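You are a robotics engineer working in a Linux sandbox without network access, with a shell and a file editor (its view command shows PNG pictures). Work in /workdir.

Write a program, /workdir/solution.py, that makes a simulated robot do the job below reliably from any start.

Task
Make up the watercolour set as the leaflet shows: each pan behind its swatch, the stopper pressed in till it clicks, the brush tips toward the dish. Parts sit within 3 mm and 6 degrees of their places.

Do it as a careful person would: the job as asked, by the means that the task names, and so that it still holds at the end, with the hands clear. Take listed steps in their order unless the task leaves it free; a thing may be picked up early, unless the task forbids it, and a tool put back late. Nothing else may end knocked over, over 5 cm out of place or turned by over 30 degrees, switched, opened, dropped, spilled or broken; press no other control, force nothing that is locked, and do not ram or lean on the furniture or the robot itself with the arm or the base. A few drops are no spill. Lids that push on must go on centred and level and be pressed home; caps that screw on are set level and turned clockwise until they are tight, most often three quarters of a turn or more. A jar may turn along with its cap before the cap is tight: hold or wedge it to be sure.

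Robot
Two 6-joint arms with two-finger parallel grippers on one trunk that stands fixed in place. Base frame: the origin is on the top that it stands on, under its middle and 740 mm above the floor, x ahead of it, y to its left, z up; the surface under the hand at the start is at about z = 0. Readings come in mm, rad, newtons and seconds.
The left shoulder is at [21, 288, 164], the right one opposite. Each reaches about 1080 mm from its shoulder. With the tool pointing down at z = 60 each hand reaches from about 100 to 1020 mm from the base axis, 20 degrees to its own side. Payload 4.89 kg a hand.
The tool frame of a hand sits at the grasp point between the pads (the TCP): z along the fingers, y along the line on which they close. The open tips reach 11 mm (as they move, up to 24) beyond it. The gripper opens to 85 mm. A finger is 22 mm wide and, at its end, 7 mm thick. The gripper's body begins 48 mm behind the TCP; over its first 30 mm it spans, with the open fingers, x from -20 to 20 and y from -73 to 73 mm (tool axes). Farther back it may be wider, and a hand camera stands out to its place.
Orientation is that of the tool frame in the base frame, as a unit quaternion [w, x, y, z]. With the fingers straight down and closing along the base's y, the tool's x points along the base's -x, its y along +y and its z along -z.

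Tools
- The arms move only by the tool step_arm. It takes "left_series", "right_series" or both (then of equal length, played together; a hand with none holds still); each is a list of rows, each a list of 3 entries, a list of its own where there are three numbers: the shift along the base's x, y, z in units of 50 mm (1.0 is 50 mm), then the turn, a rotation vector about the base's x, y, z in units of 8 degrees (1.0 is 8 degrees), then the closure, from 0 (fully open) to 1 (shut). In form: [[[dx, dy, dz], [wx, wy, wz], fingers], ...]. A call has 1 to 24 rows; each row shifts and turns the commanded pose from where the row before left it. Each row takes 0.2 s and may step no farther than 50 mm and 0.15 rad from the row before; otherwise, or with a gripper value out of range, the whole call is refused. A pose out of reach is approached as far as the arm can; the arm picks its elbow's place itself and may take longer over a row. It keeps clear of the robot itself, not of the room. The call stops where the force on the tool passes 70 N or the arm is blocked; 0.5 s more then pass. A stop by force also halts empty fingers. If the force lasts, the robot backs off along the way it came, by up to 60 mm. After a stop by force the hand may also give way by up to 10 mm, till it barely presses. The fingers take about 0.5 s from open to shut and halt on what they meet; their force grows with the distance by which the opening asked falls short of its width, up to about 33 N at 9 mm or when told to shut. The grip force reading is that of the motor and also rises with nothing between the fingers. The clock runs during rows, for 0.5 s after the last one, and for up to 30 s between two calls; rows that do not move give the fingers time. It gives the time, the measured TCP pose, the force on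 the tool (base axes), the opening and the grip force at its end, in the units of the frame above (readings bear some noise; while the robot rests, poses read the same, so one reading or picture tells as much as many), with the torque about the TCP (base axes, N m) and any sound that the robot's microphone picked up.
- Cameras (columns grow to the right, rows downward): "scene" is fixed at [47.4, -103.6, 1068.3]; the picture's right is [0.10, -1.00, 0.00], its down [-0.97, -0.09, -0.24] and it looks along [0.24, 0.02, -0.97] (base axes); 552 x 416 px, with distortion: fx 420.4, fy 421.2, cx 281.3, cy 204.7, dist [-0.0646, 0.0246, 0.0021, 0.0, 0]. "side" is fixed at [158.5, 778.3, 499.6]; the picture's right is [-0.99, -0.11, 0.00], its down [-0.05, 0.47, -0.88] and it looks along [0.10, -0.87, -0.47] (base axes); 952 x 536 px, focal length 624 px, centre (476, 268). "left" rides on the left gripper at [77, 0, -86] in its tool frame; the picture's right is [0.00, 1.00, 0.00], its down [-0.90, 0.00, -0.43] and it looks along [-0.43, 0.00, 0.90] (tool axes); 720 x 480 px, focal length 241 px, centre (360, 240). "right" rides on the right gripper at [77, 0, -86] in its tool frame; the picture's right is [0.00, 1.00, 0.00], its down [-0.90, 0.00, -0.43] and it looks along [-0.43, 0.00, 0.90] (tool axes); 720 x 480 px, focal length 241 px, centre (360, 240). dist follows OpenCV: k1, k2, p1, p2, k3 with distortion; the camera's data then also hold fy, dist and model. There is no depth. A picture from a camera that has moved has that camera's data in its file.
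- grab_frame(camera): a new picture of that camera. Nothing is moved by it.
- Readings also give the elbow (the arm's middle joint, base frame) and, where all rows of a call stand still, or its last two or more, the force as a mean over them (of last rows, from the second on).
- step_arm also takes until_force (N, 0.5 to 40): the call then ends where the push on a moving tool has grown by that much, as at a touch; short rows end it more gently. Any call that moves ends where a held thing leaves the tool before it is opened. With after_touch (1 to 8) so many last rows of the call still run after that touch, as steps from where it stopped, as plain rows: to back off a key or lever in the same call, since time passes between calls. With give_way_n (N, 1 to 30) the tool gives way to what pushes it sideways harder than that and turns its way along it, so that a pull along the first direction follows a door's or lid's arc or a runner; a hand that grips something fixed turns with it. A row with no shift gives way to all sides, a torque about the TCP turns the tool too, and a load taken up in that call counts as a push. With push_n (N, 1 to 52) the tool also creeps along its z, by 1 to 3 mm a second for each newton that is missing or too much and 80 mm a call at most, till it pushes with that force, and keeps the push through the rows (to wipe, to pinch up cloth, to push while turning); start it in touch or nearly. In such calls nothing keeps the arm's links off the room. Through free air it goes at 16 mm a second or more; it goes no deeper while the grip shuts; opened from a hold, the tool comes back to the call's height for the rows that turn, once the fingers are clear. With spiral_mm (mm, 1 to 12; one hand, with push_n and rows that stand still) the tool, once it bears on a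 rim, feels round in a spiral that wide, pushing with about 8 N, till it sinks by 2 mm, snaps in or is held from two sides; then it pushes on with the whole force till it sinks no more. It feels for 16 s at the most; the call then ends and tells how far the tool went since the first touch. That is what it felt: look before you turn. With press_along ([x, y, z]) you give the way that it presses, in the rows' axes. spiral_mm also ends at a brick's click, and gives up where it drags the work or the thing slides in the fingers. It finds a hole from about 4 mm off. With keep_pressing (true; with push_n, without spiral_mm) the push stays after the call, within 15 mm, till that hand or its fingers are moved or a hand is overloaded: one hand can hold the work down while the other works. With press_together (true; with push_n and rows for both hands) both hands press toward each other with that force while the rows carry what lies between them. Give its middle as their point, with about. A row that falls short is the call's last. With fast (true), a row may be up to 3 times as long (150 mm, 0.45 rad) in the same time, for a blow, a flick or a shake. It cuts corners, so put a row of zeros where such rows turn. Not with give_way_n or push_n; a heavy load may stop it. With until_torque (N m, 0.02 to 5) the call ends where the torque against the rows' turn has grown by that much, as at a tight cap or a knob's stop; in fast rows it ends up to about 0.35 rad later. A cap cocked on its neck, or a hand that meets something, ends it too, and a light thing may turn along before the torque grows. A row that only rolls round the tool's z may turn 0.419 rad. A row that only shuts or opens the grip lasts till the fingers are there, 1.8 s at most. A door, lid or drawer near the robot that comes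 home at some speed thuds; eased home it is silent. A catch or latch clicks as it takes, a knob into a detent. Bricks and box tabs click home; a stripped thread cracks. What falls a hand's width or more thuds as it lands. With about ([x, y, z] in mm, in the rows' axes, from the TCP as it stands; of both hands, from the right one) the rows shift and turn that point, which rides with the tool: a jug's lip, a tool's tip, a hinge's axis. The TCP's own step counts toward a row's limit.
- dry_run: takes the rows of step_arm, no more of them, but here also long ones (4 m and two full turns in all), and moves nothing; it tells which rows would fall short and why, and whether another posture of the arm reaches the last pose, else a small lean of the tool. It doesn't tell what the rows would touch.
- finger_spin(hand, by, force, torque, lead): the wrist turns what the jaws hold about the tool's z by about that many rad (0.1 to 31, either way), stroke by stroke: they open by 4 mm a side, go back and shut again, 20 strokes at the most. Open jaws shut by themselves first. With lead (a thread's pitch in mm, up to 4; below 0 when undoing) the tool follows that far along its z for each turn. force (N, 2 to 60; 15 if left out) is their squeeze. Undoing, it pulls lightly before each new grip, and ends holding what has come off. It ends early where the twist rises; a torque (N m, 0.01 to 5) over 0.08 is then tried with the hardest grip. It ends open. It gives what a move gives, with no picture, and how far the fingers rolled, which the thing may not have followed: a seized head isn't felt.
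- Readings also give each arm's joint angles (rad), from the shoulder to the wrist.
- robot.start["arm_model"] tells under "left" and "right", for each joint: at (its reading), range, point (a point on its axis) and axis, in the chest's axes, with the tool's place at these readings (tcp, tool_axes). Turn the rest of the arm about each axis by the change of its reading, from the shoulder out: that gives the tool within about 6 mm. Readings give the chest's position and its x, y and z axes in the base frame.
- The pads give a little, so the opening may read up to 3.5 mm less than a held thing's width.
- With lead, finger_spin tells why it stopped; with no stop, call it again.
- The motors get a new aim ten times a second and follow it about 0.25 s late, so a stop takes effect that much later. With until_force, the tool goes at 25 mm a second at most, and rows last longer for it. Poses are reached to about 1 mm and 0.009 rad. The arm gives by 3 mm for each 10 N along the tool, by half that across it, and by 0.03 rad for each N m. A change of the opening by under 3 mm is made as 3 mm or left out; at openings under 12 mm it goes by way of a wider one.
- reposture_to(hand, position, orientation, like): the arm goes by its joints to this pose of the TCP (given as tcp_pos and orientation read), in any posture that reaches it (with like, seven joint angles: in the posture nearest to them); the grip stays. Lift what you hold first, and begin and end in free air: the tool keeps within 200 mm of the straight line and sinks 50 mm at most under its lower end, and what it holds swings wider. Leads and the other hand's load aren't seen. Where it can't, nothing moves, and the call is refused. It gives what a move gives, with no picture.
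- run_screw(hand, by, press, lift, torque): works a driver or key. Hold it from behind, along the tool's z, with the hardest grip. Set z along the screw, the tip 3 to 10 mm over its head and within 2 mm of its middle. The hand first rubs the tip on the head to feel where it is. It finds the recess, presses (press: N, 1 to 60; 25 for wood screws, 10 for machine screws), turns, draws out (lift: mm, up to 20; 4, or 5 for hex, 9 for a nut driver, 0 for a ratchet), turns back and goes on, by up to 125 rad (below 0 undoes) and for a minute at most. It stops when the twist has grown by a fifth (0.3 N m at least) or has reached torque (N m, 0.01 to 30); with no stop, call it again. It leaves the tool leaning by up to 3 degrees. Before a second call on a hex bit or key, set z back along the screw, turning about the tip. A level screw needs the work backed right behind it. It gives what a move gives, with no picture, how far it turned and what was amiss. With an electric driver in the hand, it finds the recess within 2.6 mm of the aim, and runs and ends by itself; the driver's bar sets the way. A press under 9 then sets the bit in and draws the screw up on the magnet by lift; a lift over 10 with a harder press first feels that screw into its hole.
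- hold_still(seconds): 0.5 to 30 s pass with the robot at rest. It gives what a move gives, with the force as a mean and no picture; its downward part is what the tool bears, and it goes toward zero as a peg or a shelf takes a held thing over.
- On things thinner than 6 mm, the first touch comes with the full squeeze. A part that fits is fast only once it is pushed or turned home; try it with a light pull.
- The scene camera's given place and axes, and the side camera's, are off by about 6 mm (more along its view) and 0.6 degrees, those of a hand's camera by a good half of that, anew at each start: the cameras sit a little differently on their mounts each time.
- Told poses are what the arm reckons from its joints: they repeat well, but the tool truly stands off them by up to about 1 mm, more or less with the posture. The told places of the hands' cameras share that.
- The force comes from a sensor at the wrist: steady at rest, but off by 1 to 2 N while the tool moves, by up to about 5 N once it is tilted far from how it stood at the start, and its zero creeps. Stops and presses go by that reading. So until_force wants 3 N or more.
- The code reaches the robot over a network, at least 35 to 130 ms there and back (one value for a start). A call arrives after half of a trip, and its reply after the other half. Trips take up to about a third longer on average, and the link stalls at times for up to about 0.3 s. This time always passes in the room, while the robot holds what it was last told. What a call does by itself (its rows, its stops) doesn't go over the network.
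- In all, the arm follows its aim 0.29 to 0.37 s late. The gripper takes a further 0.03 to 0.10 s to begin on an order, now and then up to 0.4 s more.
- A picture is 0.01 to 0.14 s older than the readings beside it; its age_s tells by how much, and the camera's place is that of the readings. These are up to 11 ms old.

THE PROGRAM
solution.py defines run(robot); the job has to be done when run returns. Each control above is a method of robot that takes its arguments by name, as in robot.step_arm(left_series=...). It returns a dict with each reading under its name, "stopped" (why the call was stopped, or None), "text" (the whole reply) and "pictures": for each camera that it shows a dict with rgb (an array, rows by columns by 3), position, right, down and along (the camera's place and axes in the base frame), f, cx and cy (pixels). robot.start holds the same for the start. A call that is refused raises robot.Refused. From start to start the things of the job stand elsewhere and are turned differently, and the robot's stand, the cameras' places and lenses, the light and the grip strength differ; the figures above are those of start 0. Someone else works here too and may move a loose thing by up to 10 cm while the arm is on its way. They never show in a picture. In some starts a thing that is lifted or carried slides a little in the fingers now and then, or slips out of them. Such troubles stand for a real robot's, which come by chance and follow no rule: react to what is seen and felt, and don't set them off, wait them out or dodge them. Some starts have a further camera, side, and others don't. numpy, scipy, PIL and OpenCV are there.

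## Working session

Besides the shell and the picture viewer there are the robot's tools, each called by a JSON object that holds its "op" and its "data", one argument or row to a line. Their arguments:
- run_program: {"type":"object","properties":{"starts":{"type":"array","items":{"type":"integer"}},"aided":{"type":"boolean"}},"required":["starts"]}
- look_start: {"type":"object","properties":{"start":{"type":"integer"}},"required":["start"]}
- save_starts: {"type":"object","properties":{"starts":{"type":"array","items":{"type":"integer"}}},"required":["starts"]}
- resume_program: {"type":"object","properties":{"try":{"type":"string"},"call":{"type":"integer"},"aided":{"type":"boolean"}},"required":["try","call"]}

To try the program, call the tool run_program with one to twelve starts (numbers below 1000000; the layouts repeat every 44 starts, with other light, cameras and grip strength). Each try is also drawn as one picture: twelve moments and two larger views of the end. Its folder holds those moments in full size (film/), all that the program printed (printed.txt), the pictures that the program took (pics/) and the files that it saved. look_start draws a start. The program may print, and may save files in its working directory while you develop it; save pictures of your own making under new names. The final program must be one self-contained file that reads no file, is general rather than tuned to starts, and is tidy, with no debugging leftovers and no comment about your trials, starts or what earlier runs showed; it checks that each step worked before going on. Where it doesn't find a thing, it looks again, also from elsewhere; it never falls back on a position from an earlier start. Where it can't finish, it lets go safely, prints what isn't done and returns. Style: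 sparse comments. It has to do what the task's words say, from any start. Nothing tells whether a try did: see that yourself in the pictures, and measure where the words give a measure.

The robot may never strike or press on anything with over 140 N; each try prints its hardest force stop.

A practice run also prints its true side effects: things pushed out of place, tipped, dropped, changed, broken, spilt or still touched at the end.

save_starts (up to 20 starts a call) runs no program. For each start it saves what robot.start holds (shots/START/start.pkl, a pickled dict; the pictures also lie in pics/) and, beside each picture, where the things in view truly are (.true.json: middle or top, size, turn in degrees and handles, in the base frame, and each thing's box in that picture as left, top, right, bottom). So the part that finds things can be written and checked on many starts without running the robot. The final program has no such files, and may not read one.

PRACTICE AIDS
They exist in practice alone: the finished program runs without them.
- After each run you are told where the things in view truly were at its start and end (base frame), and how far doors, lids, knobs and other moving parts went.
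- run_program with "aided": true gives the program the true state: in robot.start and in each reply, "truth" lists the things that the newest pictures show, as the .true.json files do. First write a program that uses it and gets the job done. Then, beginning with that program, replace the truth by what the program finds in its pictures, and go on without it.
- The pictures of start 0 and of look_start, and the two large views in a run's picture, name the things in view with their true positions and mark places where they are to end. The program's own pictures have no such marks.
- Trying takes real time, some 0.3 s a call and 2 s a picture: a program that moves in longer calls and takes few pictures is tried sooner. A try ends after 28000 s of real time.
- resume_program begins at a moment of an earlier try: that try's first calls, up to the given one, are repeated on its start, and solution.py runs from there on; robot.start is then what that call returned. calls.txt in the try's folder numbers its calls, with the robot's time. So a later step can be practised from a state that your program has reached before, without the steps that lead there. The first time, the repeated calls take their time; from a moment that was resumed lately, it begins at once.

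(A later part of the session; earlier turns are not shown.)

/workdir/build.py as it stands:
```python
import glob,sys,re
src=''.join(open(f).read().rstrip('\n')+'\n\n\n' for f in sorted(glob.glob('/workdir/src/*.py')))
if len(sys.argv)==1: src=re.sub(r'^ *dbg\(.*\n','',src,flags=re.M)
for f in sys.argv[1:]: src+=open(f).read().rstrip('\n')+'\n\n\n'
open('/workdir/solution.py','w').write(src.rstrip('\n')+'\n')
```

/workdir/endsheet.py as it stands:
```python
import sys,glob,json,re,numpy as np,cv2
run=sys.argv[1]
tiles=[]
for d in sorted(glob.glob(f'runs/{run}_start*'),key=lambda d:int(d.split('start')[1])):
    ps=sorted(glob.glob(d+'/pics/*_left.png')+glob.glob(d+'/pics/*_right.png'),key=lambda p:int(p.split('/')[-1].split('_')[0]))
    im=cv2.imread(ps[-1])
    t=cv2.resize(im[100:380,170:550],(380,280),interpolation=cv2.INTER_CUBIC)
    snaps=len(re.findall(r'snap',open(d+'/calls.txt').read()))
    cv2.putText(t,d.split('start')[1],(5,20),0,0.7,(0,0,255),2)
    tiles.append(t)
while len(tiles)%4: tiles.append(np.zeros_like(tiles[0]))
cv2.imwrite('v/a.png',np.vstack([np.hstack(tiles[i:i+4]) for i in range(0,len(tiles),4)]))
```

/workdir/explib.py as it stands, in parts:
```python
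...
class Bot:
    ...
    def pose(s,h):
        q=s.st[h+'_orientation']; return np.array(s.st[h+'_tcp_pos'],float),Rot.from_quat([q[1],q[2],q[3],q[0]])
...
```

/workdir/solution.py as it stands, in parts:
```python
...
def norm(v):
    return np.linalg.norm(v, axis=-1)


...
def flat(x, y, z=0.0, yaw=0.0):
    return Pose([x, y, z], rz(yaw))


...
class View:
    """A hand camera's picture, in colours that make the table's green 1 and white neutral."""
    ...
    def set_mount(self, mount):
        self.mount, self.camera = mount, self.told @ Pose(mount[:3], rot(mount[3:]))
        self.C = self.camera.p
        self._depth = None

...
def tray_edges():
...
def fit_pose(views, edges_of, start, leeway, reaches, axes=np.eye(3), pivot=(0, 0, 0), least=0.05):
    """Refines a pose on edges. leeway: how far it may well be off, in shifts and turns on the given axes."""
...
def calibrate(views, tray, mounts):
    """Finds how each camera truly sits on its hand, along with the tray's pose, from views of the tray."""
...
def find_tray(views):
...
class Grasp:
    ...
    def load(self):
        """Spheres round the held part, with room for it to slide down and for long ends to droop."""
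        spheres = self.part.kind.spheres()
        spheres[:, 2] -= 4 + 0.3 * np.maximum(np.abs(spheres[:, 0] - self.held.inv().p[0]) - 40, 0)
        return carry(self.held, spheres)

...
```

View /workdir/v/a.png

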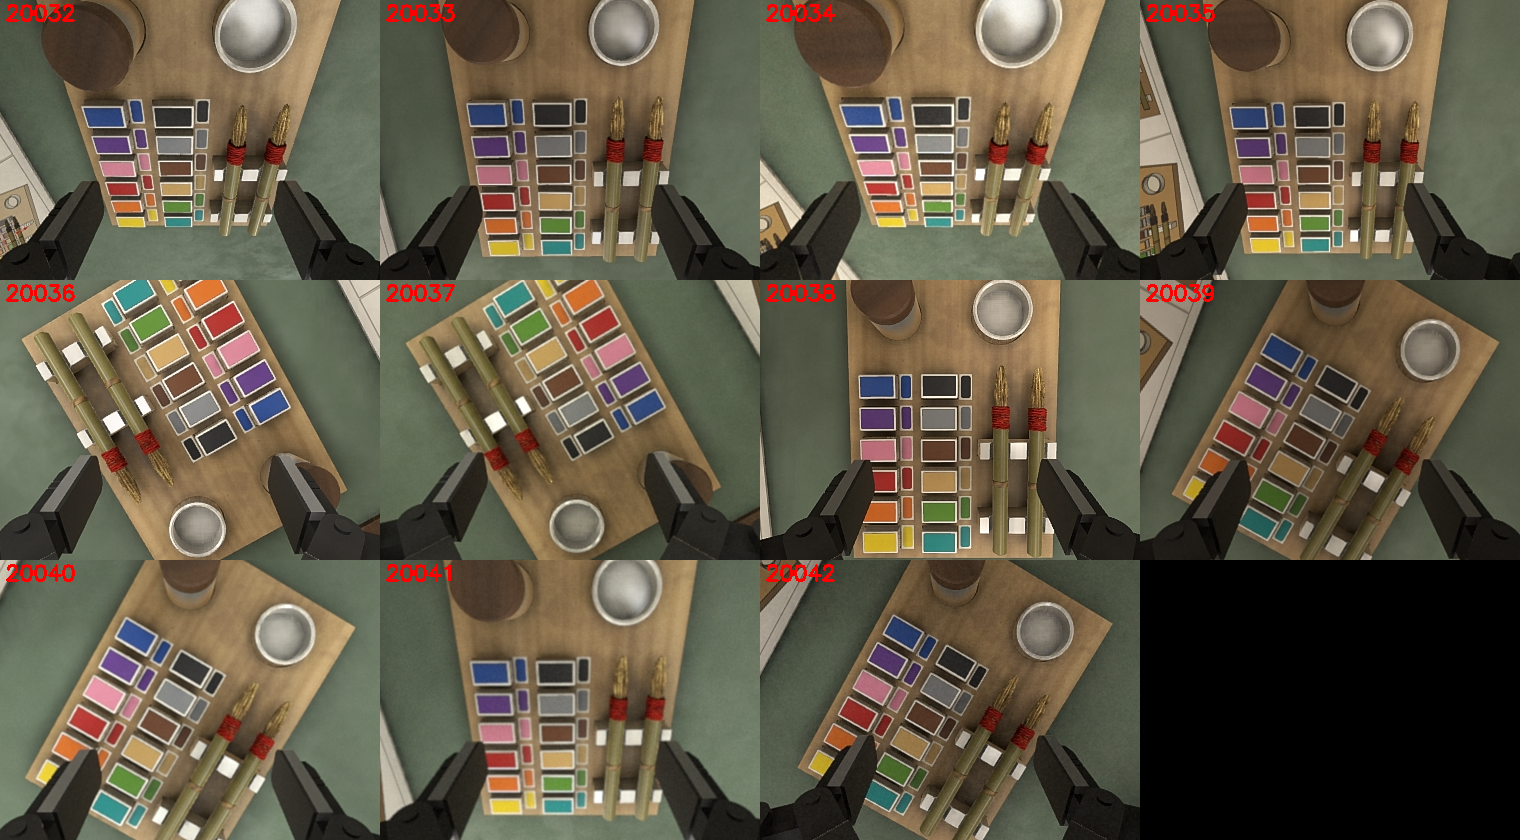

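{"op": "run_program", "data": {
  "starts": [20043,20044,20045,20046,20047,20048,20049,20050,20051,20052,20053]
}}

```text
start 20043: the program ran to its end; ended at 610 s after 542 calls; force stops 0; side effects: none; picture: runs/036_start20043/film.png
truly, at the start (base frame, mm): yellow paint pan middle [342.0, 163.0, 8.0], turned -98.0 degrees; orange paint pan middle [191.0, 227.0, 8.0], turned -66.0 degrees; red paint pan middle [474.0, 268.0, 8.0], turned -88.0 degrees; pink paint pan middle [400.0, 382.0, 8.0], turned -98.0 degrees; purple paint pan middle [487.0, 103.0, 8.0], turned -87.0 degrees; blue paint pan middle [284.0, 229.0, 8.0], turned -133.0 degrees; teal paint pan middle [431.0, 182.0, 8.0], turned -73.0 degrees; green paint pan middle [410.0, 275.0, 8.0], turned -124.0 degrees; beige paint pan middle [287.0, 299.0, 8.0], turned 93.0 degrees; brown paint pan middle [357.0, 332.0, 8.0], turned -57.0 degrees; grey paint pan middle [230.0, 142.0, 8.0], turned -99.0 degrees; black paint pan middle [355.0, 223.0, 8.0], turned -93.0 degrees; mixing dish middle [194.0, -242.0, 9.0], turned -110.0 degrees; water pot middle [297.0, -178.0, 21.0], turned 38.0 degrees; brush rest middle [160.0, -162.0, 12.0], turned -38.0 degrees; small cane brush middle [443.0, -252.0, 24.0], turned -90.0 degrees
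truly, at the end (base frame, mm): yellow paint pan middle [418.0, 108.0, 20.0], turned -90.0 degrees; orange paint pan middle [419.0, 81.0, 20.0], turned 90.0 degrees; red paint pan middle [419.0, 54.0, 20.0], turned 90.0 degrees; pink paint pan middle [419.0, 27.0, 20.0], turned -90.0 degrees; purple paint pan middle [419.0, 0.0, 20.0], turned -90.0 degrees; blue paint pan middle [419.0, -27.0, 20.0], turned 90.0 degrees; teal paint pan middle [367.0, 108.0, 20.0], turned 90.0 degrees; green paint pan middle [367.0, 81.0, 20.0], turned -90.0 degrees; beige paint pan middle [367.0, 54.0, 20.0], turned 90.0 degrees; brown paint pan middle [367.0, 27.0, 20.0], turned -90.0 degrees; grey paint pan middle [367.0, 0.0, 20.0], turned -90.0 degrees; black paint pan middle [367.0, -27.0, 20.0], turned -90.0 degrees; mixing dish middle [315.0, -87.0, 22.0], turned -145.0 degrees; water pot middle [404.0, -87.0, 33.0], turned -54.0 degrees; brush rest middle [302.0, 26.0, 24.0], turned 90.0 degrees; small cane brush middle [317.0, 34.0, 36.0], turned -90.0 degrees
dish: the dish is not where it was
The set is made up.

start 20044: the program ran to its end; ended at 600 s after 521 calls; force stops 0; side effects: none; picture: runs/036_start20044/film.png
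truly, at the start (base frame, mm): yellow paint pan middle [356.0, 212.0, 8.0], turned 178.0 degrees; orange paint pan middle [230.0, 165.0, 8.0], turned -97.0 degrees; red paint pan middle [534.0, 318.0, 8.0], turned -116.0 degrees; pink paint pan middle [362.0, 403.0, 8.0], turned -97.0 degrees; purple paint pan middle [481.0, 206.0, 8.0], turned -75.0 degrees; blue paint pan middle [305.0, 379.0, 8.0], turned -78.0 degrees; teal paint pan middle [413.0, 332.0, 8.0], turned -75.0 degrees; green paint pan middle [487.0, 267.0, 8.0], turned 118.0 degrees; beige paint pan middle [200.0, 230.0, 8.0], turned -75.0 degrees; brown paint pan middle [325.0, 329.0, 8.0], turned -61.0 degrees; grey paint pan middle [180.0, 166.0, 8.0], turned -56.0 degrees; black paint pan middle [393.0, 274.0, 8.0], turned -81.0 degrees; mixing dish middle [223.0, -274.0, 9.0], turned -60.0 degrees; water pot middle [174.0, -41.0, 21.0], turned 126.0 degrees; brush rest middle [255.0, -128.0, 12.0], turned 84.0 degrees; small cane brush middle [443.0, -202.0, 24.0], turned -90.0 degrees
truly, at the end (base frame, mm): yellow paint pan middle [419.0, 157.0, 20.0], turned -90.0 degrees; orange paint pan middle [419.0, 130.0, 20.0], turned 90.0 degrees; red paint pan middle [419.0, 103.0, 20.0], turned -90.0 degrees; pink paint pan middle [419.0, 77.0, 20.0], turned -91.0 degrees; purple paint pan middle [419.0, 49.0, 20.0], turned -90.0 degrees; blue paint pan middle [419.0, 23.0, 20.0], turned -90.0 degrees; teal paint pan middle [367.0, 158.0, 20.0], turned 90.0 degrees; green paint pan middle [367.0, 130.0, 20.0], turned -90.0 degrees; beige paint pan middle [367.0, 104.0, 20.0], turned -90.0 degrees; brown paint pan middle [367.0, 77.0, 20.0], turned -90.0 degrees; grey paint pan middle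 [367.0, 50.0, 20.0], turned -90.0 degrees; black paint pan middle [367.0, 23.0, 20.0], turned -90.0 degrees; mixing dish middle [315.0, -37.0, 22.0], turned -30.0 degrees; water pot middle [403.0, -38.0, 33.0], turned 126.0 degrees; brush rest middle [302.0, 76.0, 24.0], turned -90.0 degrees; small cane brush middle [317.0, 84.0, 36.0], turned -91.0 degrees
The set is made up.

start 20045: the program ran to its end; ended at 660 s after 521 calls; force stops 0; side effects: none; picture: runs/036_start20045/film.png
truly, at the start (base frame, mm): yellow paint pan middle [319.0, 124.0, 8.0], turned -97.0 degrees; orange paint pan middle [180.0, 172.0, 8.0], turned -69.0 degrees; red paint pan middle [420.0, 218.0, 8.0], turned -77.0 degrees; pink paint pan middle [204.0, 332.0, 8.0], turned 94.0 degrees; purple paint pan middle [395.0, 115.0, 8.0], turned -96.0 degrees; blue paint pan middle [146.0, 235.0, 8.0], turned -101.0 degrees; teal paint pan middle [241.0, 192.0, 8.0], turned -93.0 degrees; green paint pan middle [291.0, 227.0, 8.0], turned -79.0 degrees; beige paint pan middle [120.0, 190.0, 8.0], turned -74.0 degrees; brown paint pan middle [343.0, 234.0, 8.0], turned -54.0 degrees; grey paint pan middle [153.0, 107.0, 8.0], turned -126.0 degrees; black paint pan middle [346.0, 185.0, 8.0], turned -94.0 degrees; mixing dish middle [188.0, -342.0, 9.0], turned -79.0 degrees; water pot middle [352.0, -468.0, 21.0], turned 101.0 degrees; brush rest middle [576.0, -351.0, 12.0], turned -138.0 degrees; small cane brush middle [393.0, -302.0, 24.0], turned -90.0 degrees
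truly, at the end (base frame, mm): yellow paint pan middle [369.0, 58.0, 20.0], turned -90.0 degrees; orange paint pan middle [369.0, 31.0, 20.0], turned 89.0 degrees; red paint pan middle [369.0, 4.0, 20.0], turned 90.0 degrees; pink paint pan middle [369.0, -22.0, 20.0], turned 90.0 degrees; purple paint pan middle [369.0, -50.0, 20.0], turned -90.0 degrees; blue paint pan middle [369.0, -76.0, 20.0], turned -89.0 degrees; teal paint pan middle [317.0, 58.0, 20.0], turned 90.0 degrees; green paint pan middle [317.0, 31.0, 20.0], turned 90.0 degrees; beige paint pan middle [317.0, 4.0, 20.0], turned -90.0 degrees; brown paint pan middle [317.0, -23.0, 20.0], turned -90.0 degrees; grey paint pan middle [317.0, -49.0, 20.0], turned -90.0 degrees; black paint pan middle [317.0, -76.0, 20.0], turned -90.0 degrees; mixing dish middle [265.0, -137.0, 21.0], turned -50.0 degrees; water pot middle [353.0, -137.0, 33.0], turned 99.0 degrees; brush rest middle [252.0, -23.0, 24.0], turned 91.0 degrees; small cane brush middle [267.0, -15.0, 36.0], turned -90.0 degrees
The set is made up.

start 20046: the program ran to its end; ended at 598 s after 495 calls; force stops 0; side effects: none; picture: runs/036_start20046/film.png
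truly, at the start (base frame, mm): yellow paint pan middle [295.0, 135.0, 8.0], turned -104.0 degrees; orange paint pan middle [104.0, 100.0, 8.0], turned -118.0 degrees; red paint pan middle [479.0, 212.0, 8.0], turned -114.0 degrees; pink paint pan middle [298.0, 305.0, 8.0], turned -109.0 degrees; purple paint pan middle [478.0, 124.0, 8.0], turned 48.0 degrees; blue paint pan middle [180.0, 167.0, 8.0], turned -123.0 degrees; teal paint pan middle [291.0, 224.0, 8.0], turned -109.0 degrees; green paint pan middle [400.0, 115.0, 8.0], turned -50.0 degrees; beige paint pan middle [238.0, 245.0, 8.0], turned -77.0 degrees; brown paint pan middle [401.0, 224.0, 8.0], turned -64.0 degrees; grey paint pan middle [218.0, 108.0, 8.0], turned -97.0 degrees; black paint pan middle [290.0, 175.0, 8.0], turned -93.0 degrees; mixing dish middle [232.0, -353.0, 9.0], turned -130.0 degrees; water pot middle [93.0, -213.0, 21.0], turned 70.0 degrees; brush rest middle [101.0, -76.0, 12.0], turned 103.0 degrees; small cane brush middle [393.0, -302.0, 24.0], turned -90.0 degrees
truly, at the end (base frame, mm): yellow paint pan middle [369.0, 58.0, 20.0], turned -90.0 degrees; orange paint pan middle [369.0, 31.0, 20.0], turned 90.0 degrees; red paint pan middle [369.0, 3.0, 20.0], turned -90.0 degrees; pink paint pan middle [369.0, -23.0, 20.0], turned -90.0 degrees; purple paint pan middle [369.0, -50.0, 20.0], turned -90.0 degrees; blue paint pan middle [369.0, -77.0, 20.0], turned -90.0 degrees; teal paint pan middle [317.0, 58.0, 20.0], turned -90.0 degrees; green paint pan middle [317.0, 31.0, 20.0], turned 91.0 degrees; beige paint pan middle [317.0, 3.0, 20.0], turned -90.0 degrees; brown paint pan middle [317.0, -23.0, 20.0], turned -90.0 degrees; grey paint pan middle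 [317.0, -50.0, 20.0], turned -90.0 degrees; black paint pan middle [317.0, -77.0, 20.0], turned -90.0 degrees; mixing dish middle [265.0, -138.0, 21.0], turned -161.0 degrees; water pot middle [353.0, -138.0, 33.0], turned 98.0 degrees; brush rest middle [252.0, -25.0, 24.0], turned -90.0 degrees; small cane brush middle [268.0, -15.0, 36.0], turned -90.0 degrees
The set is made up.

start 20047: the program ran to its end; ended at 633 s after 536 calls; force stops 0; side effects: none; picture: runs/036_start20047/film.png
truly, at the start (base frame, mm): yellow paint pan middle [359.0, 68.0, 8.0], turned -67.0 degrees; orange paint pan middle [185.0, 28.0, 8.0], turned -93.0 degrees; red paint pan middle [421.0, 194.0, 8.0], turned -95.0 degrees; pink paint pan middle [348.0, 267.0, 8.0], turned -128.0 degrees; purple paint pan middle [445.0, 92.0, 8.0], turned -107.0 degrees; blue paint pan middle [178.0, 242.0, 8.0], turned -135.0 degrees; teal paint pan middle [236.0, 87.0, 8.0], turned -79.0 degrees; green paint pan middle [399.0, 150.0, 8.0], turned -122.0 degrees; beige paint pan middle [345.0, 190.0, 8.0], turned -98.0 degrees; brown paint pan middle [430.0, 284.0, 8.0], turned -87.0 degrees; grey paint pan middle [303.0, 73.0, 8.0], turned -96.0 degrees; black paint pan middle [268.0, 135.0, 8.0], turned -69.0 degrees; mixing dish middle [217.0, -285.0, 9.0], turned -112.0 degrees; water pot middle [147.0, -50.0, 21.0], turned 20.0 degrees; brush rest middle [338.0, -317.0, 12.0], turned 149.0 degrees; small cane brush middle [443.0, -352.0, 24.0], turned -90.0 degrees
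truly, at the end (base frame, mm): yellow paint pan middle [419.0, 8.0, 20.0], turned -90.0 degrees; orange paint pan middle [419.0, -19.0, 20.0], turned -90.0 degrees; red paint pan middle [419.0, -46.0, 20.0], turned -90.0 degrees; pink paint pan middle [419.0, -73.0, 20.0], turned -90.0 degrees; purple paint pan middle [419.0, -100.0, 20.0], turned -90.0 degrees; blue paint pan middle [419.0, -127.0, 20.0], turned 90.0 degrees; teal paint pan middle [367.0, 8.0, 20.0], turned 90.0 degrees; green paint pan middle [367.0, -19.0, 20.0], turned -90.0 degrees; beige paint pan middle [367.0, -46.0, 20.0], turned 89.0 degrees; brown paint pan middle [367.0, -73.0, 20.0], turned -90.0 degrees; grey paint pan middle [367.0, -100.0, 20.0], turned -90.0 degrees; black paint pan middle [367.0, -127.0, 20.0], turned -90.0 degrees; mixing dish middle [316.0, -188.0, 21.0], turned -85.0 degrees; water pot middle [404.0, -188.0, 33.0], turned 110.0 degrees; brush rest middle [302.0, -74.0, 24.0], turned -90.0 degrees; small cane brush middle [318.0, -65.0, 36.0], turned -90.0 degrees
left rest: the left rest is not where it was
The set is made up.

start 20048: the program ran to its end; ended at 589 s after 488 calls; force stops 0; side effects: none; picture: runs/036_start20048/film.png
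truly, at the start (base frame, mm): yellow paint pan middle [352.0, 188.0, 8.0], turned -100.0 degrees; orange paint pan middle [169.0, 159.0, 8.0], turned -79.0 degrees; red paint pan middle [488.0, 256.0, 8.0], turned -101.0 degrees; pink paint pan middle [413.0, 281.0, 8.0], turned -89.0 degrees; purple paint pan middle [401.0, 167.0, 8.0], turned -96.0 degrees; blue paint pan middle [235.0, 289.0, 8.0], turned -59.0 degrees; teal paint pan middle [355.0, 274.0, 8.0], turned -114.0 degrees; green paint pan middle [489.0, 155.0, 8.0], turned -69.0 degrees; beige paint pan middle [215.0, 209.0, 8.0], turned -128.0 degrees; brown paint pan middle [324.0, 372.0, 8.0], turned 55.0 degrees; grey paint pan middle [208.0, 56.0, 8.0], turned -64.0 degrees; black paint pan middle [426.0, 218.0, 8.0], turned -87.0 degrees; mixing dish middle [277.0, -341.0, 9.0], turned -73.0 degrees; water pot middle [169.0, -237.0, 21.0], turned 71.0 degrees; brush rest middle [140.0, -69.0, 12.0], turned 56.0 degrees; small cane brush middle [443.0, -252.0, 24.0], turned -90.0 degrees
truly, at the end (base frame, mm): yellow paint pan middle [419.0, 108.0, 20.0], turned -90.0 degrees; orange paint pan middle [419.0, 81.0, 20.0], turned 91.0 degrees; red paint pan middle [419.0, 54.0, 20.0], turned -90.0 degrees; pink paint pan middle [419.0, 27.0, 20.0], turned -90.0 degrees; purple paint pan middle [419.0, 0.0, 20.0], turned -90.0 degrees; blue paint pan middle [419.0, -27.0, 20.0], turned -90.0 degrees; teal paint pan middle [367.0, 108.0, 20.0], turned -90.0 degrees; green paint pan middle [367.0, 81.0, 20.0], turned 90.0 degrees; beige paint pan middle [367.0, 54.0, 20.0], turned -91.0 degrees; brown paint pan middle [367.0, 27.0, 20.0], turned 90.0 degrees; grey paint pan middle [367.0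, 0.0, 20.0], turned -90.0 degrees; black paint pan middle [367.0, -27.0, 20.0], turned -90.0 degrees; mixing dish middle [315.0, -88.0, 21.0], turned 164.0 degrees; water pot middle [403.0, -88.0, 33.0], turned 76.0 degrees; brush rest middle [302.0, 26.0, 24.0], turned 90.0 degrees; small cane brush middle [317.0, 35.0, 36.0], turned -90.0 degrees
The set is made up.

start 20049: the program ran to its end; ended at 669 s after 523 calls; force stops 0; side effects: none; picture: runs/036_start20049/film.png
truly, at the start (base frame, mm): yellow paint pan middle [360.0, 163.0, 8.0], turned -101.0 degrees; orange paint pan middle [159.0, 192.0, 8.0], turned -79.0 degrees; red paint pan middle [469.0, 231.0, 8.0], turned -96.0 degrees; pink paint pan middle [363.0, 337.0, 8.0], turned -98.0 degrees; purple paint pan middle [495.0, 177.0, 8.0], turned -96.0 degrees; blue paint pan middle [196.0, 352.0, 8.0], turned -129.0 degrees; teal paint pan middle [356.0, 285.0, 8.0], turned -89.0 degrees; green paint pan middle [422.0, 164.0, 8.0], turned -93.0 degrees; beige paint pan middle [261.0, 271.0, 8.0], turned -114.0 degrees; brown paint pan middle [310.0, 325.0, 8.0], turned -92.0 degrees; grey paint pan middle [268.0, 176.0, 8.0], turned 17.0 degrees; black paint pan middle [352.0, 221.0, 8.0], turned 72.0 degrees; mixing dish middle [194.0, -280.0, 9.0], turned -78.0 degrees; water pot middle [432.0, -395.0, 21.0], turned -129.0 degrees; brush rest middle [180.0, 69.0, 12.0], turned 59.0 degrees; small cane brush middle [443.0, -252.0, 24.0], turned -90.0 degrees
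truly, at the end (base frame, mm): yellow paint pan middle [419.0, 108.0, 20.0], turned -90.0 degrees; orange paint pan middle [419.0, 81.0, 20.0], turned 90.0 degrees; red paint pan middle [419.0, 54.0, 20.0], turned 90.0 degrees; pink paint pan middle [419.0, 27.0, 20.0], turned -90.0 degrees; purple paint pan middle [419.0, 0.0, 20.0], turned -90.0 degrees; blue paint pan middle [419.0, -27.0, 20.0], turned -90.0 degrees; teal paint pan middle [367.0, 108.0, 20.0], turned 90.0 degrees; green paint pan middle [367.0, 81.0, 20.0], turned 90.0 degrees; beige paint pan middle [367.0, 54.0, 20.0], turned -90.0 degrees; brown paint pan middle [367.0, 27.0, 20.0], turned -89.0 degrees; grey paint pan middle [367.0, 0.0, 20.0], turned -89.0 degrees; black paint pan middle [367.0, -27.0, 20.0], turned -90.0 degrees; mixing dish middle [314.0, -87.0, 22.0], turned 104.0 degrees; water pot middle [403.0, -88.0, 33.0], turned -160.0 degrees; brush rest middle [302.0, 26.0, 24.0], turned -90.0 degrees; small cane brush middle [287.0, 35.0, 36.0], turned -90.0 degrees
The set is made up.

start 20050: the program ran to its end; ended at 753 s after 591 calls; force stops 0; side effects: none; picture: runs/036_start20050/film.png
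truly, at the start (base frame, mm): yellow paint pan middle [342.0, 231.0, 8.0], turned -95.0 degrees; orange paint pan middle [178.0, 223.0, 8.0], turned -83.0 degrees; red paint pan middle [465.0, 337.0, 8.0], turned -127.0 degrees; pink paint pan middle [482.0, 399.0, 8.0], turned -56.0 degrees; purple paint pan middle [497.0, 173.0, 8.0], turned -74.0 degrees; blue paint pan middle [221.0, 399.0, 8.0], turned -131.0 degrees; teal paint pan middle [337.0, 328.0, 8.0], turned 82.0 degrees; green paint pan middle [416.0, 249.0, 8.0], turned -101.0 degrees; beige paint pan middle [197.0, 342.0, 8.0], turned 134.0 degrees; brown paint pan middle [317.0, 401.0, 8.0], turned -102.0 degrees; grey paint pan middle [159.0, 145.0, 8.0], turned -100.0 degrees; black paint pan middle [230.0, 170.0, 8.0], turned -121.0 degrees; mixing dish middle [384.0, -197.0, 9.0], turned -88.0 degrees; water pot middle [191.0, 93.0, 21.0], turned 80.0 degrees; brush rest middle [491.0, 109.0, 12.0], turned 120.0 degrees; small cane brush middle [443.0, -202.0, 24.0], turned -90.0 degrees
truly, at the end (base frame, mm): yellow paint pan middle [418.0, 157.0, 20.0], turned 90.0 degrees; orange paint pan middle [419.0, 130.0, 20.0], turned 90.0 degrees; red paint pan middle [419.0, 103.0, 20.0], turned -90.0 degrees; pink paint pan middle [418.0, 76.0, 20.0], turned -90.0 degrees; purple paint pan middle [419.0, 50.0, 20.0], turned -90.0 degrees; blue paint pan middle [419.0, 22.0, 20.0], turned -90.0 degrees; teal paint pan middle [366.0, 158.0, 20.0], turned 90.0 degrees; green paint pan middle [367.0, 130.0, 20.0], turned -90.0 degrees; beige paint pan middle [367.0, 103.0, 20.0], turned 89.0 degrees; brown paint pan middle [367.0, 76.0, 20.0], turned -90.0 degrees; grey paint pan middle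 [367.0, 50.0, 20.0], turned -90.0 degrees; black paint pan middle [367.0, 23.0, 20.0], turned 89.0 degrees; mixing dish middle [315.0, -38.0, 21.0], turned 149.0 degrees; water pot middle [403.0, -38.0, 33.0], turned 79.0 degrees; brush rest middle [302.0, 137.0, 24.0], turned -90.0 degrees; small cane brush middle [317.0, 84.0, 36.0], turned -90.0 degrees
yellow pan: the yellow pan is not where it was
The set is made up.

start 20051: the program ran to its end; ended at 635 s after 520 calls; force stops 0; side effects: none; picture: runs/036_start20051/film.png
truly, at the start (base frame, mm): yellow paint pan middle [352.0, 171.0, 8.0], turned -90.0 degrees; orange paint pan middle [201.0, 203.0, 8.0], turned -98.0 degrees; red paint pan middle [497.0, 258.0, 8.0], turned -107.0 degrees; pink paint pan middle [372.0, 331.0, 8.0], turned -83.0 degrees; purple paint pan middle [485.0, 159.0, 8.0], turned -106.0 degrees; blue paint pan middle [279.0, 375.0, 8.0], turned 96.0 degrees; teal paint pan middle [387.0, 289.0, 8.0], turned -85.0 degrees; green paint pan middle [453.0, 244.0, 8.0], turned 178.0 degrees; beige paint pan middle [259.0, 268.0, 8.0], turned -66.0 degrees; brown paint pan middle [434.0, 338.0, 8.0], turned -60.0 degrees; grey paint pan middle [294.0, 168.0, 8.0], turned -67.0 degrees; black paint pan middle [229.0, 114.0, 8.0], turned -132.0 degrees; mixing dish middle [220.0, -287.0, 9.0], turned -159.0 degrees; water pot middle [533.0, -386.0, 21.0], turned -152.0 degrees; brush rest middle [177.0, -32.0, 12.0], turned -162.0 degrees; small cane brush middle [443.0, -252.0, 24.0], turned -90.0 degrees
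truly, at the end (base frame, mm): yellow paint pan middle [419.0, 108.0, 20.0], turned -90.0 degrees; orange paint pan middle [419.0, 80.0, 20.0], turned 90.0 degrees; red paint pan middle [419.0, 54.0, 20.0], turned -90.0 degrees; pink paint pan middle [419.0, 27.0, 20.0], turned -90.0 degrees; purple paint pan middle [419.0, 0.0, 20.0], turned -89.0 degrees; blue paint pan middle [419.0, -27.0, 20.0], turned -90.0 degrees; teal paint pan middle [367.0, 108.0, 20.0], turned 90.0 degrees; green paint pan middle [367.0, 81.0, 20.0], turned -90.0 degrees; beige paint pan middle [367.0, 54.0, 20.0], turned -90.0 degrees; brown paint pan middle [367.0, 27.0, 20.0], turned -90.0 degrees; grey paint pan middle [367.0, 0.0, 20.0], turned -90.0 degrees; black paint pan middle [367.0, -27.0, 20.0], turned 90.0 degrees; mixing dish middle [315.0, -88.0, 21.0], turned 18.0 degrees; water pot middle [403.0, -88.0, 33.0], turned -180.0 degrees; brush rest middle [302.0, 88.0, 24.0], turned -90.0 degrees; small cane brush middle [318.0, 35.0, 36.0], turned -89.0 degrees
The set is made up.

start 20052: the program ran to its end; ended at 645 s after 560 calls; force stops 0; side effects: none; picture: runs/036_start20052/film.png
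truly, at the start (base frame, mm): yellow paint pan middle [224.0, 106.0, 8.0], turned -85.0 degrees; orange paint pan middle [342.0, 215.0, 8.0], turned -116.0 degrees; red paint pan middle [448.0, 320.0, 8.0], turned -103.0 degrees; pink paint pan middle [294.0, 283.0, 8.0], turned -73.0 degrees; purple paint pan middle [435.0, 215.0, 8.0], turned -78.0 degrees; blue paint pan middle [297.0, 397.0, 8.0], turned -116.0 degrees; teal paint pan middle [327.0, 345.0, 8.0], turned -178.0 degrees; green paint pan middle [429.0, 263.0, 8.0], turned -74.0 degrees; beige paint pan middle [186.0, 264.0, 8.0], turned -88.0 degrees; brown paint pan middle [381.0, 418.0, 8.0], turned -89.0 degrees; grey paint pan middle [257.0, 225.0, 8.0], turned -105.0 degrees; black paint pan middle [362.0, 285.0, 8.0], turned -110.0 degrees; mixing dish middle [330.0, -177.0, 9.0], turned -91.0 degrees; water pot middle [193.0, 161.0, 21.0], turned -42.0 degrees; brush rest middle [220.0, -26.0, 12.0], turned 42.0 degrees; small cane brush middle [443.0, -202.0, 24.0], turned -90.0 degrees
truly, at the end (base frame, mm): yellow paint pan middle [417.0, 162.0, 20.0], turned -90.0 degrees; orange paint pan middle [417.0, 135.0, 20.0], turned -90.0 degrees; red paint pan middle [417.0, 108.0, 20.0], turned -90.0 degrees; pink paint pan middle [417.0, 81.0, 20.0], turned -90.0 degrees; purple paint pan middle [418.0, 54.0, 20.0], turned -90.0 degrees; blue paint pan middle [417.0, 27.0, 20.0], turned -90.0 degrees; teal paint pan middle [365.0, 162.0, 20.0], turned -89.0 degrees; green paint pan middle [365.0, 135.0, 20.0], turned 89.0 degrees; beige paint pan middle [365.0, 108.0, 20.0], turned -89.0 degrees; brown paint pan middle [365.0, 81.0, 20.0], turned -90.0 degrees; grey paint pan middle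 [366.0, 54.0, 20.0], turned -90.0 degrees; black paint pan middle [366.0, 27.0, 20.0], turned 90.0 degrees; mixing dish middle [314.0, -34.0, 21.0], turned 153.0 degrees; water pot middle [402.0, -33.0, 33.0], turned -72.0 degrees; brush rest middle [300.0, 79.0, 24.0], turned -90.0 degrees; small cane brush middle [315.0, 89.0, 36.0], turned -90.0 degrees
The set is made up.

start 20053: the program ran to its end; ended at 681 s after 559 calls; force stops 0; side effects: none; picture: runs/036_start20053/film.png
truly, at the start (base frame, mm): yellow paint pan middle [356.0, 216.0, 8.0], turned 27.0 degrees; orange paint pan middle [196.0, 146.0, 8.0], turned 43.0 degrees; red paint pan middle [490.0, 264.0, 8.0], turned -88.0 degrees; pink paint pan middle [476.0, 415.0, 8.0], turned -98.0 degrees; purple paint pan middle [429.0, 235.0, 8.0], turned -117.0 degrees; blue paint pan middle [348.0, 377.0, 8.0], turned -92.0 degrees; teal paint pan middle [354.0, 336.0, 8.0], turned -100.0 degrees; green paint pan middle [432.0, 311.0, 8.0], turned -109.0 degrees; beige paint pan middle [166.0, 283.0, 8.0], turned -79.0 degrees; brown paint pan middle [500.0, 366.0, 8.0], turned 82.0 degrees; grey paint pan middle [245.0, 263.0, 8.0], turned -61.0 degrees; black paint pan middle [302.0, 224.0, 8.0], turned -85.0 degrees; mixing dish middle [254.0, -274.0, 9.0], turned -100.0 degrees; water pot middle [180.0, -251.0, 21.0], turned 166.0 degrees; brush rest middle [317.0, -139.0, 12.0], turned -35.0 degrees; small cane brush middle [443.0, -202.0, 24.0], turned -90.0 degrees
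truly, at the end (base frame, mm): yellow paint pan middle [419.0, 158.0, 20.0], turned 90.0 degrees; orange paint pan middle [419.0, 131.0, 20.0], turned 90.0 degrees; red paint pan middle [419.0, 104.0, 20.0], turned 89.0 degrees; pink paint pan middle [419.0, 77.0, 20.0], turned -90.0 degrees; purple paint pan middle [419.0, 50.0, 20.0], turned 90.0 degrees; blue paint pan middle [419.0, 23.0, 20.0], turned 90.0 degrees; teal paint pan middle [367.0, 158.0, 20.0], turned -89.0 degrees; green paint pan middle [367.0, 131.0, 20.0], turned -90.0 degrees; beige paint pan middle [367.0, 104.0, 20.0], turned -90.0 degrees; brown paint pan middle [367.0, 77.0, 20.0], turned 90.0 degrees; grey paint pan middle [367.0, 50.0, 20.0], turned -90.0 degrees; black paint pan middle [367.0, 23.0, 20.0], turned -90.0 degrees; mixing dish middle [315.0, -37.0, 21.0], turned 139.0 degrees; water pot middle [403.0, -37.0, 33.0], turned 170.0 degrees; brush rest middle [302.0, 138.0, 24.0], turned 90.0 degrees; small cane brush middle [317.0, 86.0, 36.0], turned -90.0 degrees
orange pan: the orange pan is not where it was
The set is made up.
```

```bash
cd /workdir && python endsheet.py 036 && cat > u61.py <<'E'
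import sys,glob,json,numpy as np,cv2
import solution as S
np.set_printoptions(suppress=True,precision=1,linewidth=200)
d=sys.argv[1]
ps=sorted(glob.glob(d+'/pics/*_left.png')+glob.glob(d+'/pics/*_right.png'),key=lambda p:int(p.split('/')[-1].split('_')[0]))
ps=[p for p in ps if not p.split('/')[-1].startswith('000')]
gain={'left':None,'right':None}; views=[]
for p in ps:
    j=json.load(open(p[:-4]+'.json')); j['rgb']=cv2.imread(p)[...,::-1]; h=p[:-4].split('_')[-1]
    if 'f' not in j: print(j.keys())
    v=S.View(j,h,np.zeros(6),85 if len(views)<12 else 45,np.array([[0,0,-500,1.]]),gain[h]); gain[h]=v.gain; v.name=p.split('/')[-1]; views.append(v)
tray=S.find_tray(views[:12]); tray,m=S.calibrate(views[:12],tray,{'left':np.zeros(6),'right':np.zeros(6)})
t0=tray; print(tray.p,np.degrees(tray.yaw))
e=S.tray_edges()
for v in views[12:]:
    v.set_mount(m[v.hand])
    if norm:=np.linalg.norm(v.tool.p[:2]-tray.p[:2])>150: continue
    f=S.fit_pose([v],lambda v,p:e,tray,(3,3,1,0.004,0.004,0.02),(10,6,3,2))
    if f.support>0.4: tray=S.flat(*f.pose.p[:2],0,f.pose.yaw)
    print(v.name,round(f.support,2),f.pose.p-t0.p,round(np.degrees(f.pose.yaw-t0.yaw),1),'tool',v.tool.p)
    v._depth=None
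E
python u61.py runs/036_start20052 | cut -c1-90
```

```text
[354.3  50.4   0. ] -90.02314692984798
057_right.png 0.99 [0.4 0.3 0.1] 0.0 tool [222.3 107.3  71.9]
063_right.png 0.99 [0.2 0.4 0.5] 0.0 tool [223.1 107.   30.2]
070_right.png 0.96 [ 0.2 -0.3  0.7] 0.0 tool [418.3 158.4  57.8]
078_right.png 0.97 [ 0.1 -0.2  0.7] 0.0 tool [418.6 158.7  81.8]
097_right.png 0.92 [ 0.  -0.1  0.6] 0.0 tool [418.1 131.7  57.3]
103_right.png 0.94 [-0.  -0.2  0.5] 0.0 tool [418.  131.6  80.9]
124_left.png 0.88 [-0.2  1.1  0.3] -0.0 tool [417.3 105.   59.3]
132_left.png 0.91 [-0.4  1.1  0.1] -0.0 tool [417.7 105.6  81.9]
150_left.png 0.85 [-0.4 -0.6 -0.1] 0.0 tool [415.9  78.3  58.1]
158_left.png 0.88 [-0.5 -0.4 -0.1] 0.0 tool [418.3  71.7  84.7]
175_left.png 0.83 [-0.2 -0.2  0.1] -0.1 tool [416.7  50.9  58.7]
183_left.png 0.87 [-0.5 -0.3  0. ] -0.0 tool [418.1  49.5  84.1]
201_left.png 0.8 [-0.4 -0.1  0.2] -0.1 tool [416.5  28.8  60.8]
206_left.png 0.82 [-0.5 -0.1  0.2] -0.0 tool [417.8  27.2  48.4]
213_left.png 0.82 [-0.6  0.8  0.5] 0.1 tool [417.8  27.7  48.4]
219_left.png 0.83 [-0.9  1.2  0.5] 0.0 tool [417.4  28.7  48.7]
225_left.png 0.81 [-1.   1.3  0.5] 0.1 tool [417.9  30.   50.1]
230_left.png 0.84 [-1.2  1.7  0.4] 0.1 tool [417.   29.2  48.6]
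236_left.png 0.83 [-0.9  1.8  0.2] 0.1 tool [417.4  31.1  49.9]
243_left.png 0.83 [-1.1  1.8  0.3] 0.1 tool [417.8  30.4  49.9]
248_left.png 0.82 [-1.4  2.6  0.4] 0.1 tool [416.9  30.   48.9]
252_left.png 0.81 [-1.7  2.9  0.4] 0.1 tool [416.9  30.4  48.6]
259_left.png 0.88 [-1.9  3.6  0.4] 0.2 tool [416.1  39.4  85.6]
276_left.png 0.83 [-1.9  5.1  0.2] 0.3 tool [363.  162.2  59.2]
281_left.png 0.82 [-1.8  5.2  0.3] 0.3 tool [364.5 163.1  47.6]
290_left.png 0.84 [-1.9  5.1  0. ] 0.3 tool [364.1 163.1  84.2]
307_left.png 0.8 [-1.9  5.2  0.1] 0.3 tool [362.7 136.7  59.6]
313_left.png 0.82 [-1.6  4.9  0. ] 0.3 tool [364.  136.1  84.6]
330_left.png 0.76 [-1.9  3.4 -0.3] 0.3 tool [363.5 106.1  60.5]
337_left.png 0.79 [-2.   3.8 -0.3] 0.3 tool [364.4  96.2  84.5]
355_left.png 0.7 [-1.7  5.2  0. ] 0.3 tool [363.6  81.9  59. ]
362_left.png 0.78 [-1.7  5.   0.2] 0.3 tool [364.2  82.4  84.1]
380_left.png 0.71 [-1.9  3.7  0.1] 0.2 tool [363.7  56.6  59.2]
385_left.png 0.71 [-1.8  3.3  0. ] 0.2 tool [364.8  54.   47.1]
393_left.png 0.73 [-1.7  3.5 -0.1] 0.2 tool [364.8  54.1  84. ]
412_left.png 0.71 [-1.9  3.5  0.1] 0.2 tool [363.6  28.3  58.7]
418_left.png 0.72 [-2.   3.6  0.1] 0.2 tool [363.9  27.3  84.2]
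433_left.png 0.67 [-1.5  3.5  0.2] 0.2 tool [400.1 -33.5  69.3]
439_left.png 0.71 [-1.5  3.5  0.2] 0.2 tool [400.9 -34.4  94.6]
457_right.png 0.7 [-0.8  2.9  0.5] 0.3 tool [311.6 -34.   56.3]
465_right.png 0.73 [-0.9  3.3  0.5] 0.3 tool [313.6 -34.3  83.1]
480_right.png 0.73 [-0.7  3.3  0.3] 0.3 tool [401.1 -37.7  94.8]
488_right.png 0.77 [-0.9  3.3  0.1] 0.3 tool [404.5 -46.6 120.7]
517_left.png 0.69 [-1.7  4.9  0. ] 0.3 tool [299.3 141.5  55.8]
524_left.png 0.72 [-1.6  5.2 -0.3] 0.3 tool [299.  142.9  80.3]
542_left.png 0.68 [-2.4  4.3 -0.1] 0.3 tool [299.4  82.2  61.5]
547_left.png 0.69 [-2.4  4.1  0.3] 0.3 tool [299.6  80.4  49.5]
556_left.png 0.67 [-2.5  4.2  0. ] 0.3 tool [298.5  80.3  86.5]
573_left.png 0.58 [-1.8  3.9 -0.1] 0.2 tool [312.9 111.7  66.8]
578_left.png 0.54 [-1.8  3.8 -0.4] 0.2 tool [314.3 111.2  89.9]
596_left.png 0.55 [-2.   3.8  0. ] 0.1 tool [283.  111.1  67. ]
602_left.png 0.61 [-1.7  3.5 -0. ] 0.2 tool [284.8 110.5  92.1]
605_left.png 0.65 [-1.9  4.  -0.4] 0.3 tool [338.2  31.5 118.9]
```

View /workdir/v/a.png

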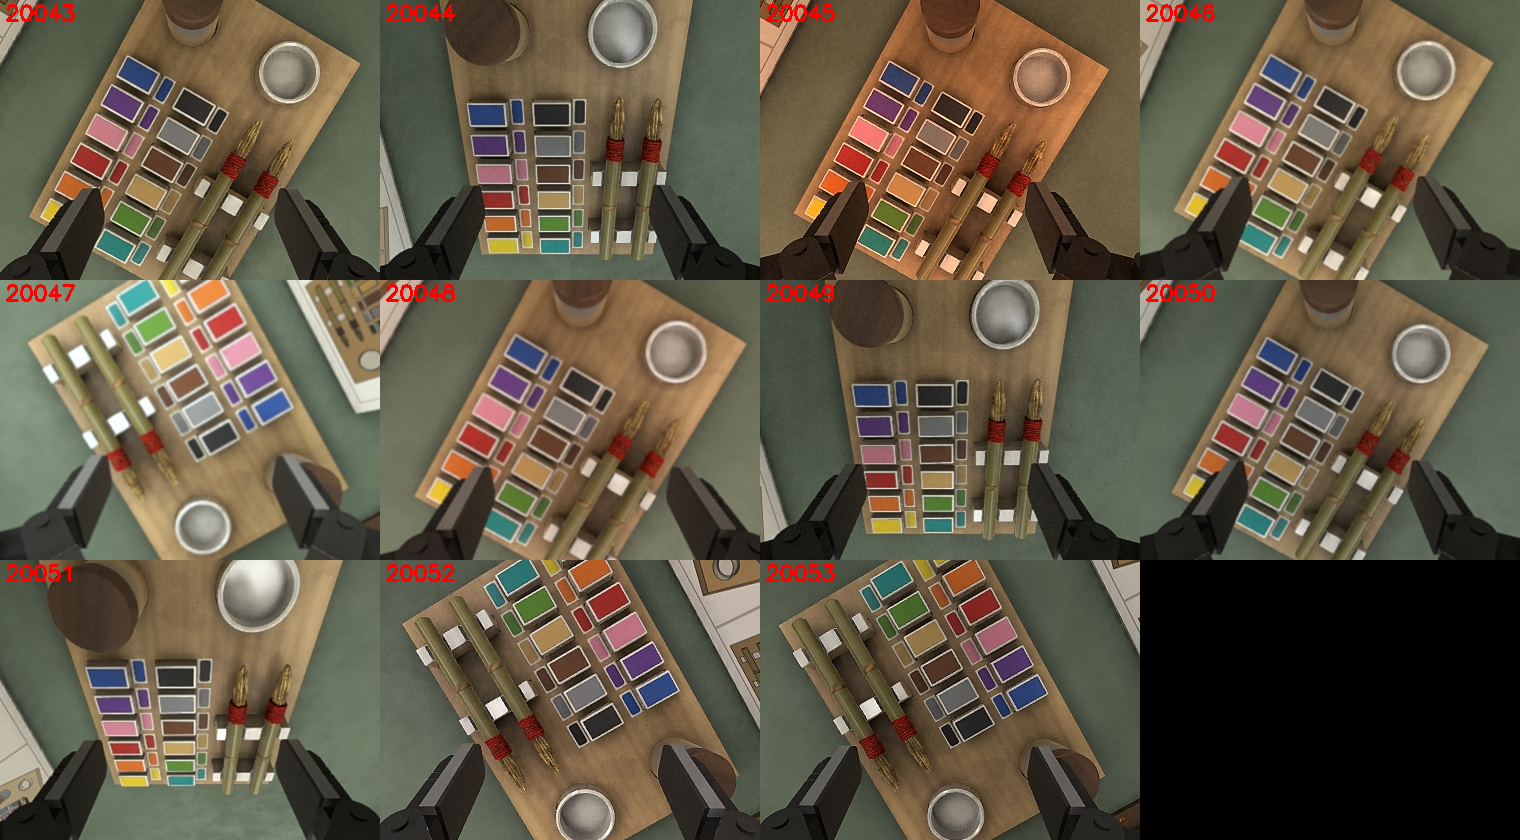

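```bash
cd /workdir && python - <<'E'
import cv2,numpy as np
d='runs/036_start20052/pics/'
t=[]
for n in (188,194,201,206,213,219,225,230,236,243,252,259):
    import glob
    g=glob.glob(d+f'{n}_left.png')
    if not g: t.append(np.zeros((340,450,3),np.uint8)); continue
    im=cv2.resize(cv2.imread(g[0])[190:360,248:473],(450,340),interpolation=cv2.INTER_CUBIC); cv2.putText(im,str(n),(5,20),0,0.7,(0,0,255),2); t.append(im)
cv2.imwrite('v/a.png',np.vstack([np.hstack(t[i:i+4]) for i in range(0,12,4)]))
E
ls runs/036_start20052/pics | grep png | sort -n | sed -n 36,42p; python build.py xdbg.py
```

```text
183_left.png
189_left.png
194_left.png
201_left.png
206_left.png
213_left.png
219_left.png
```

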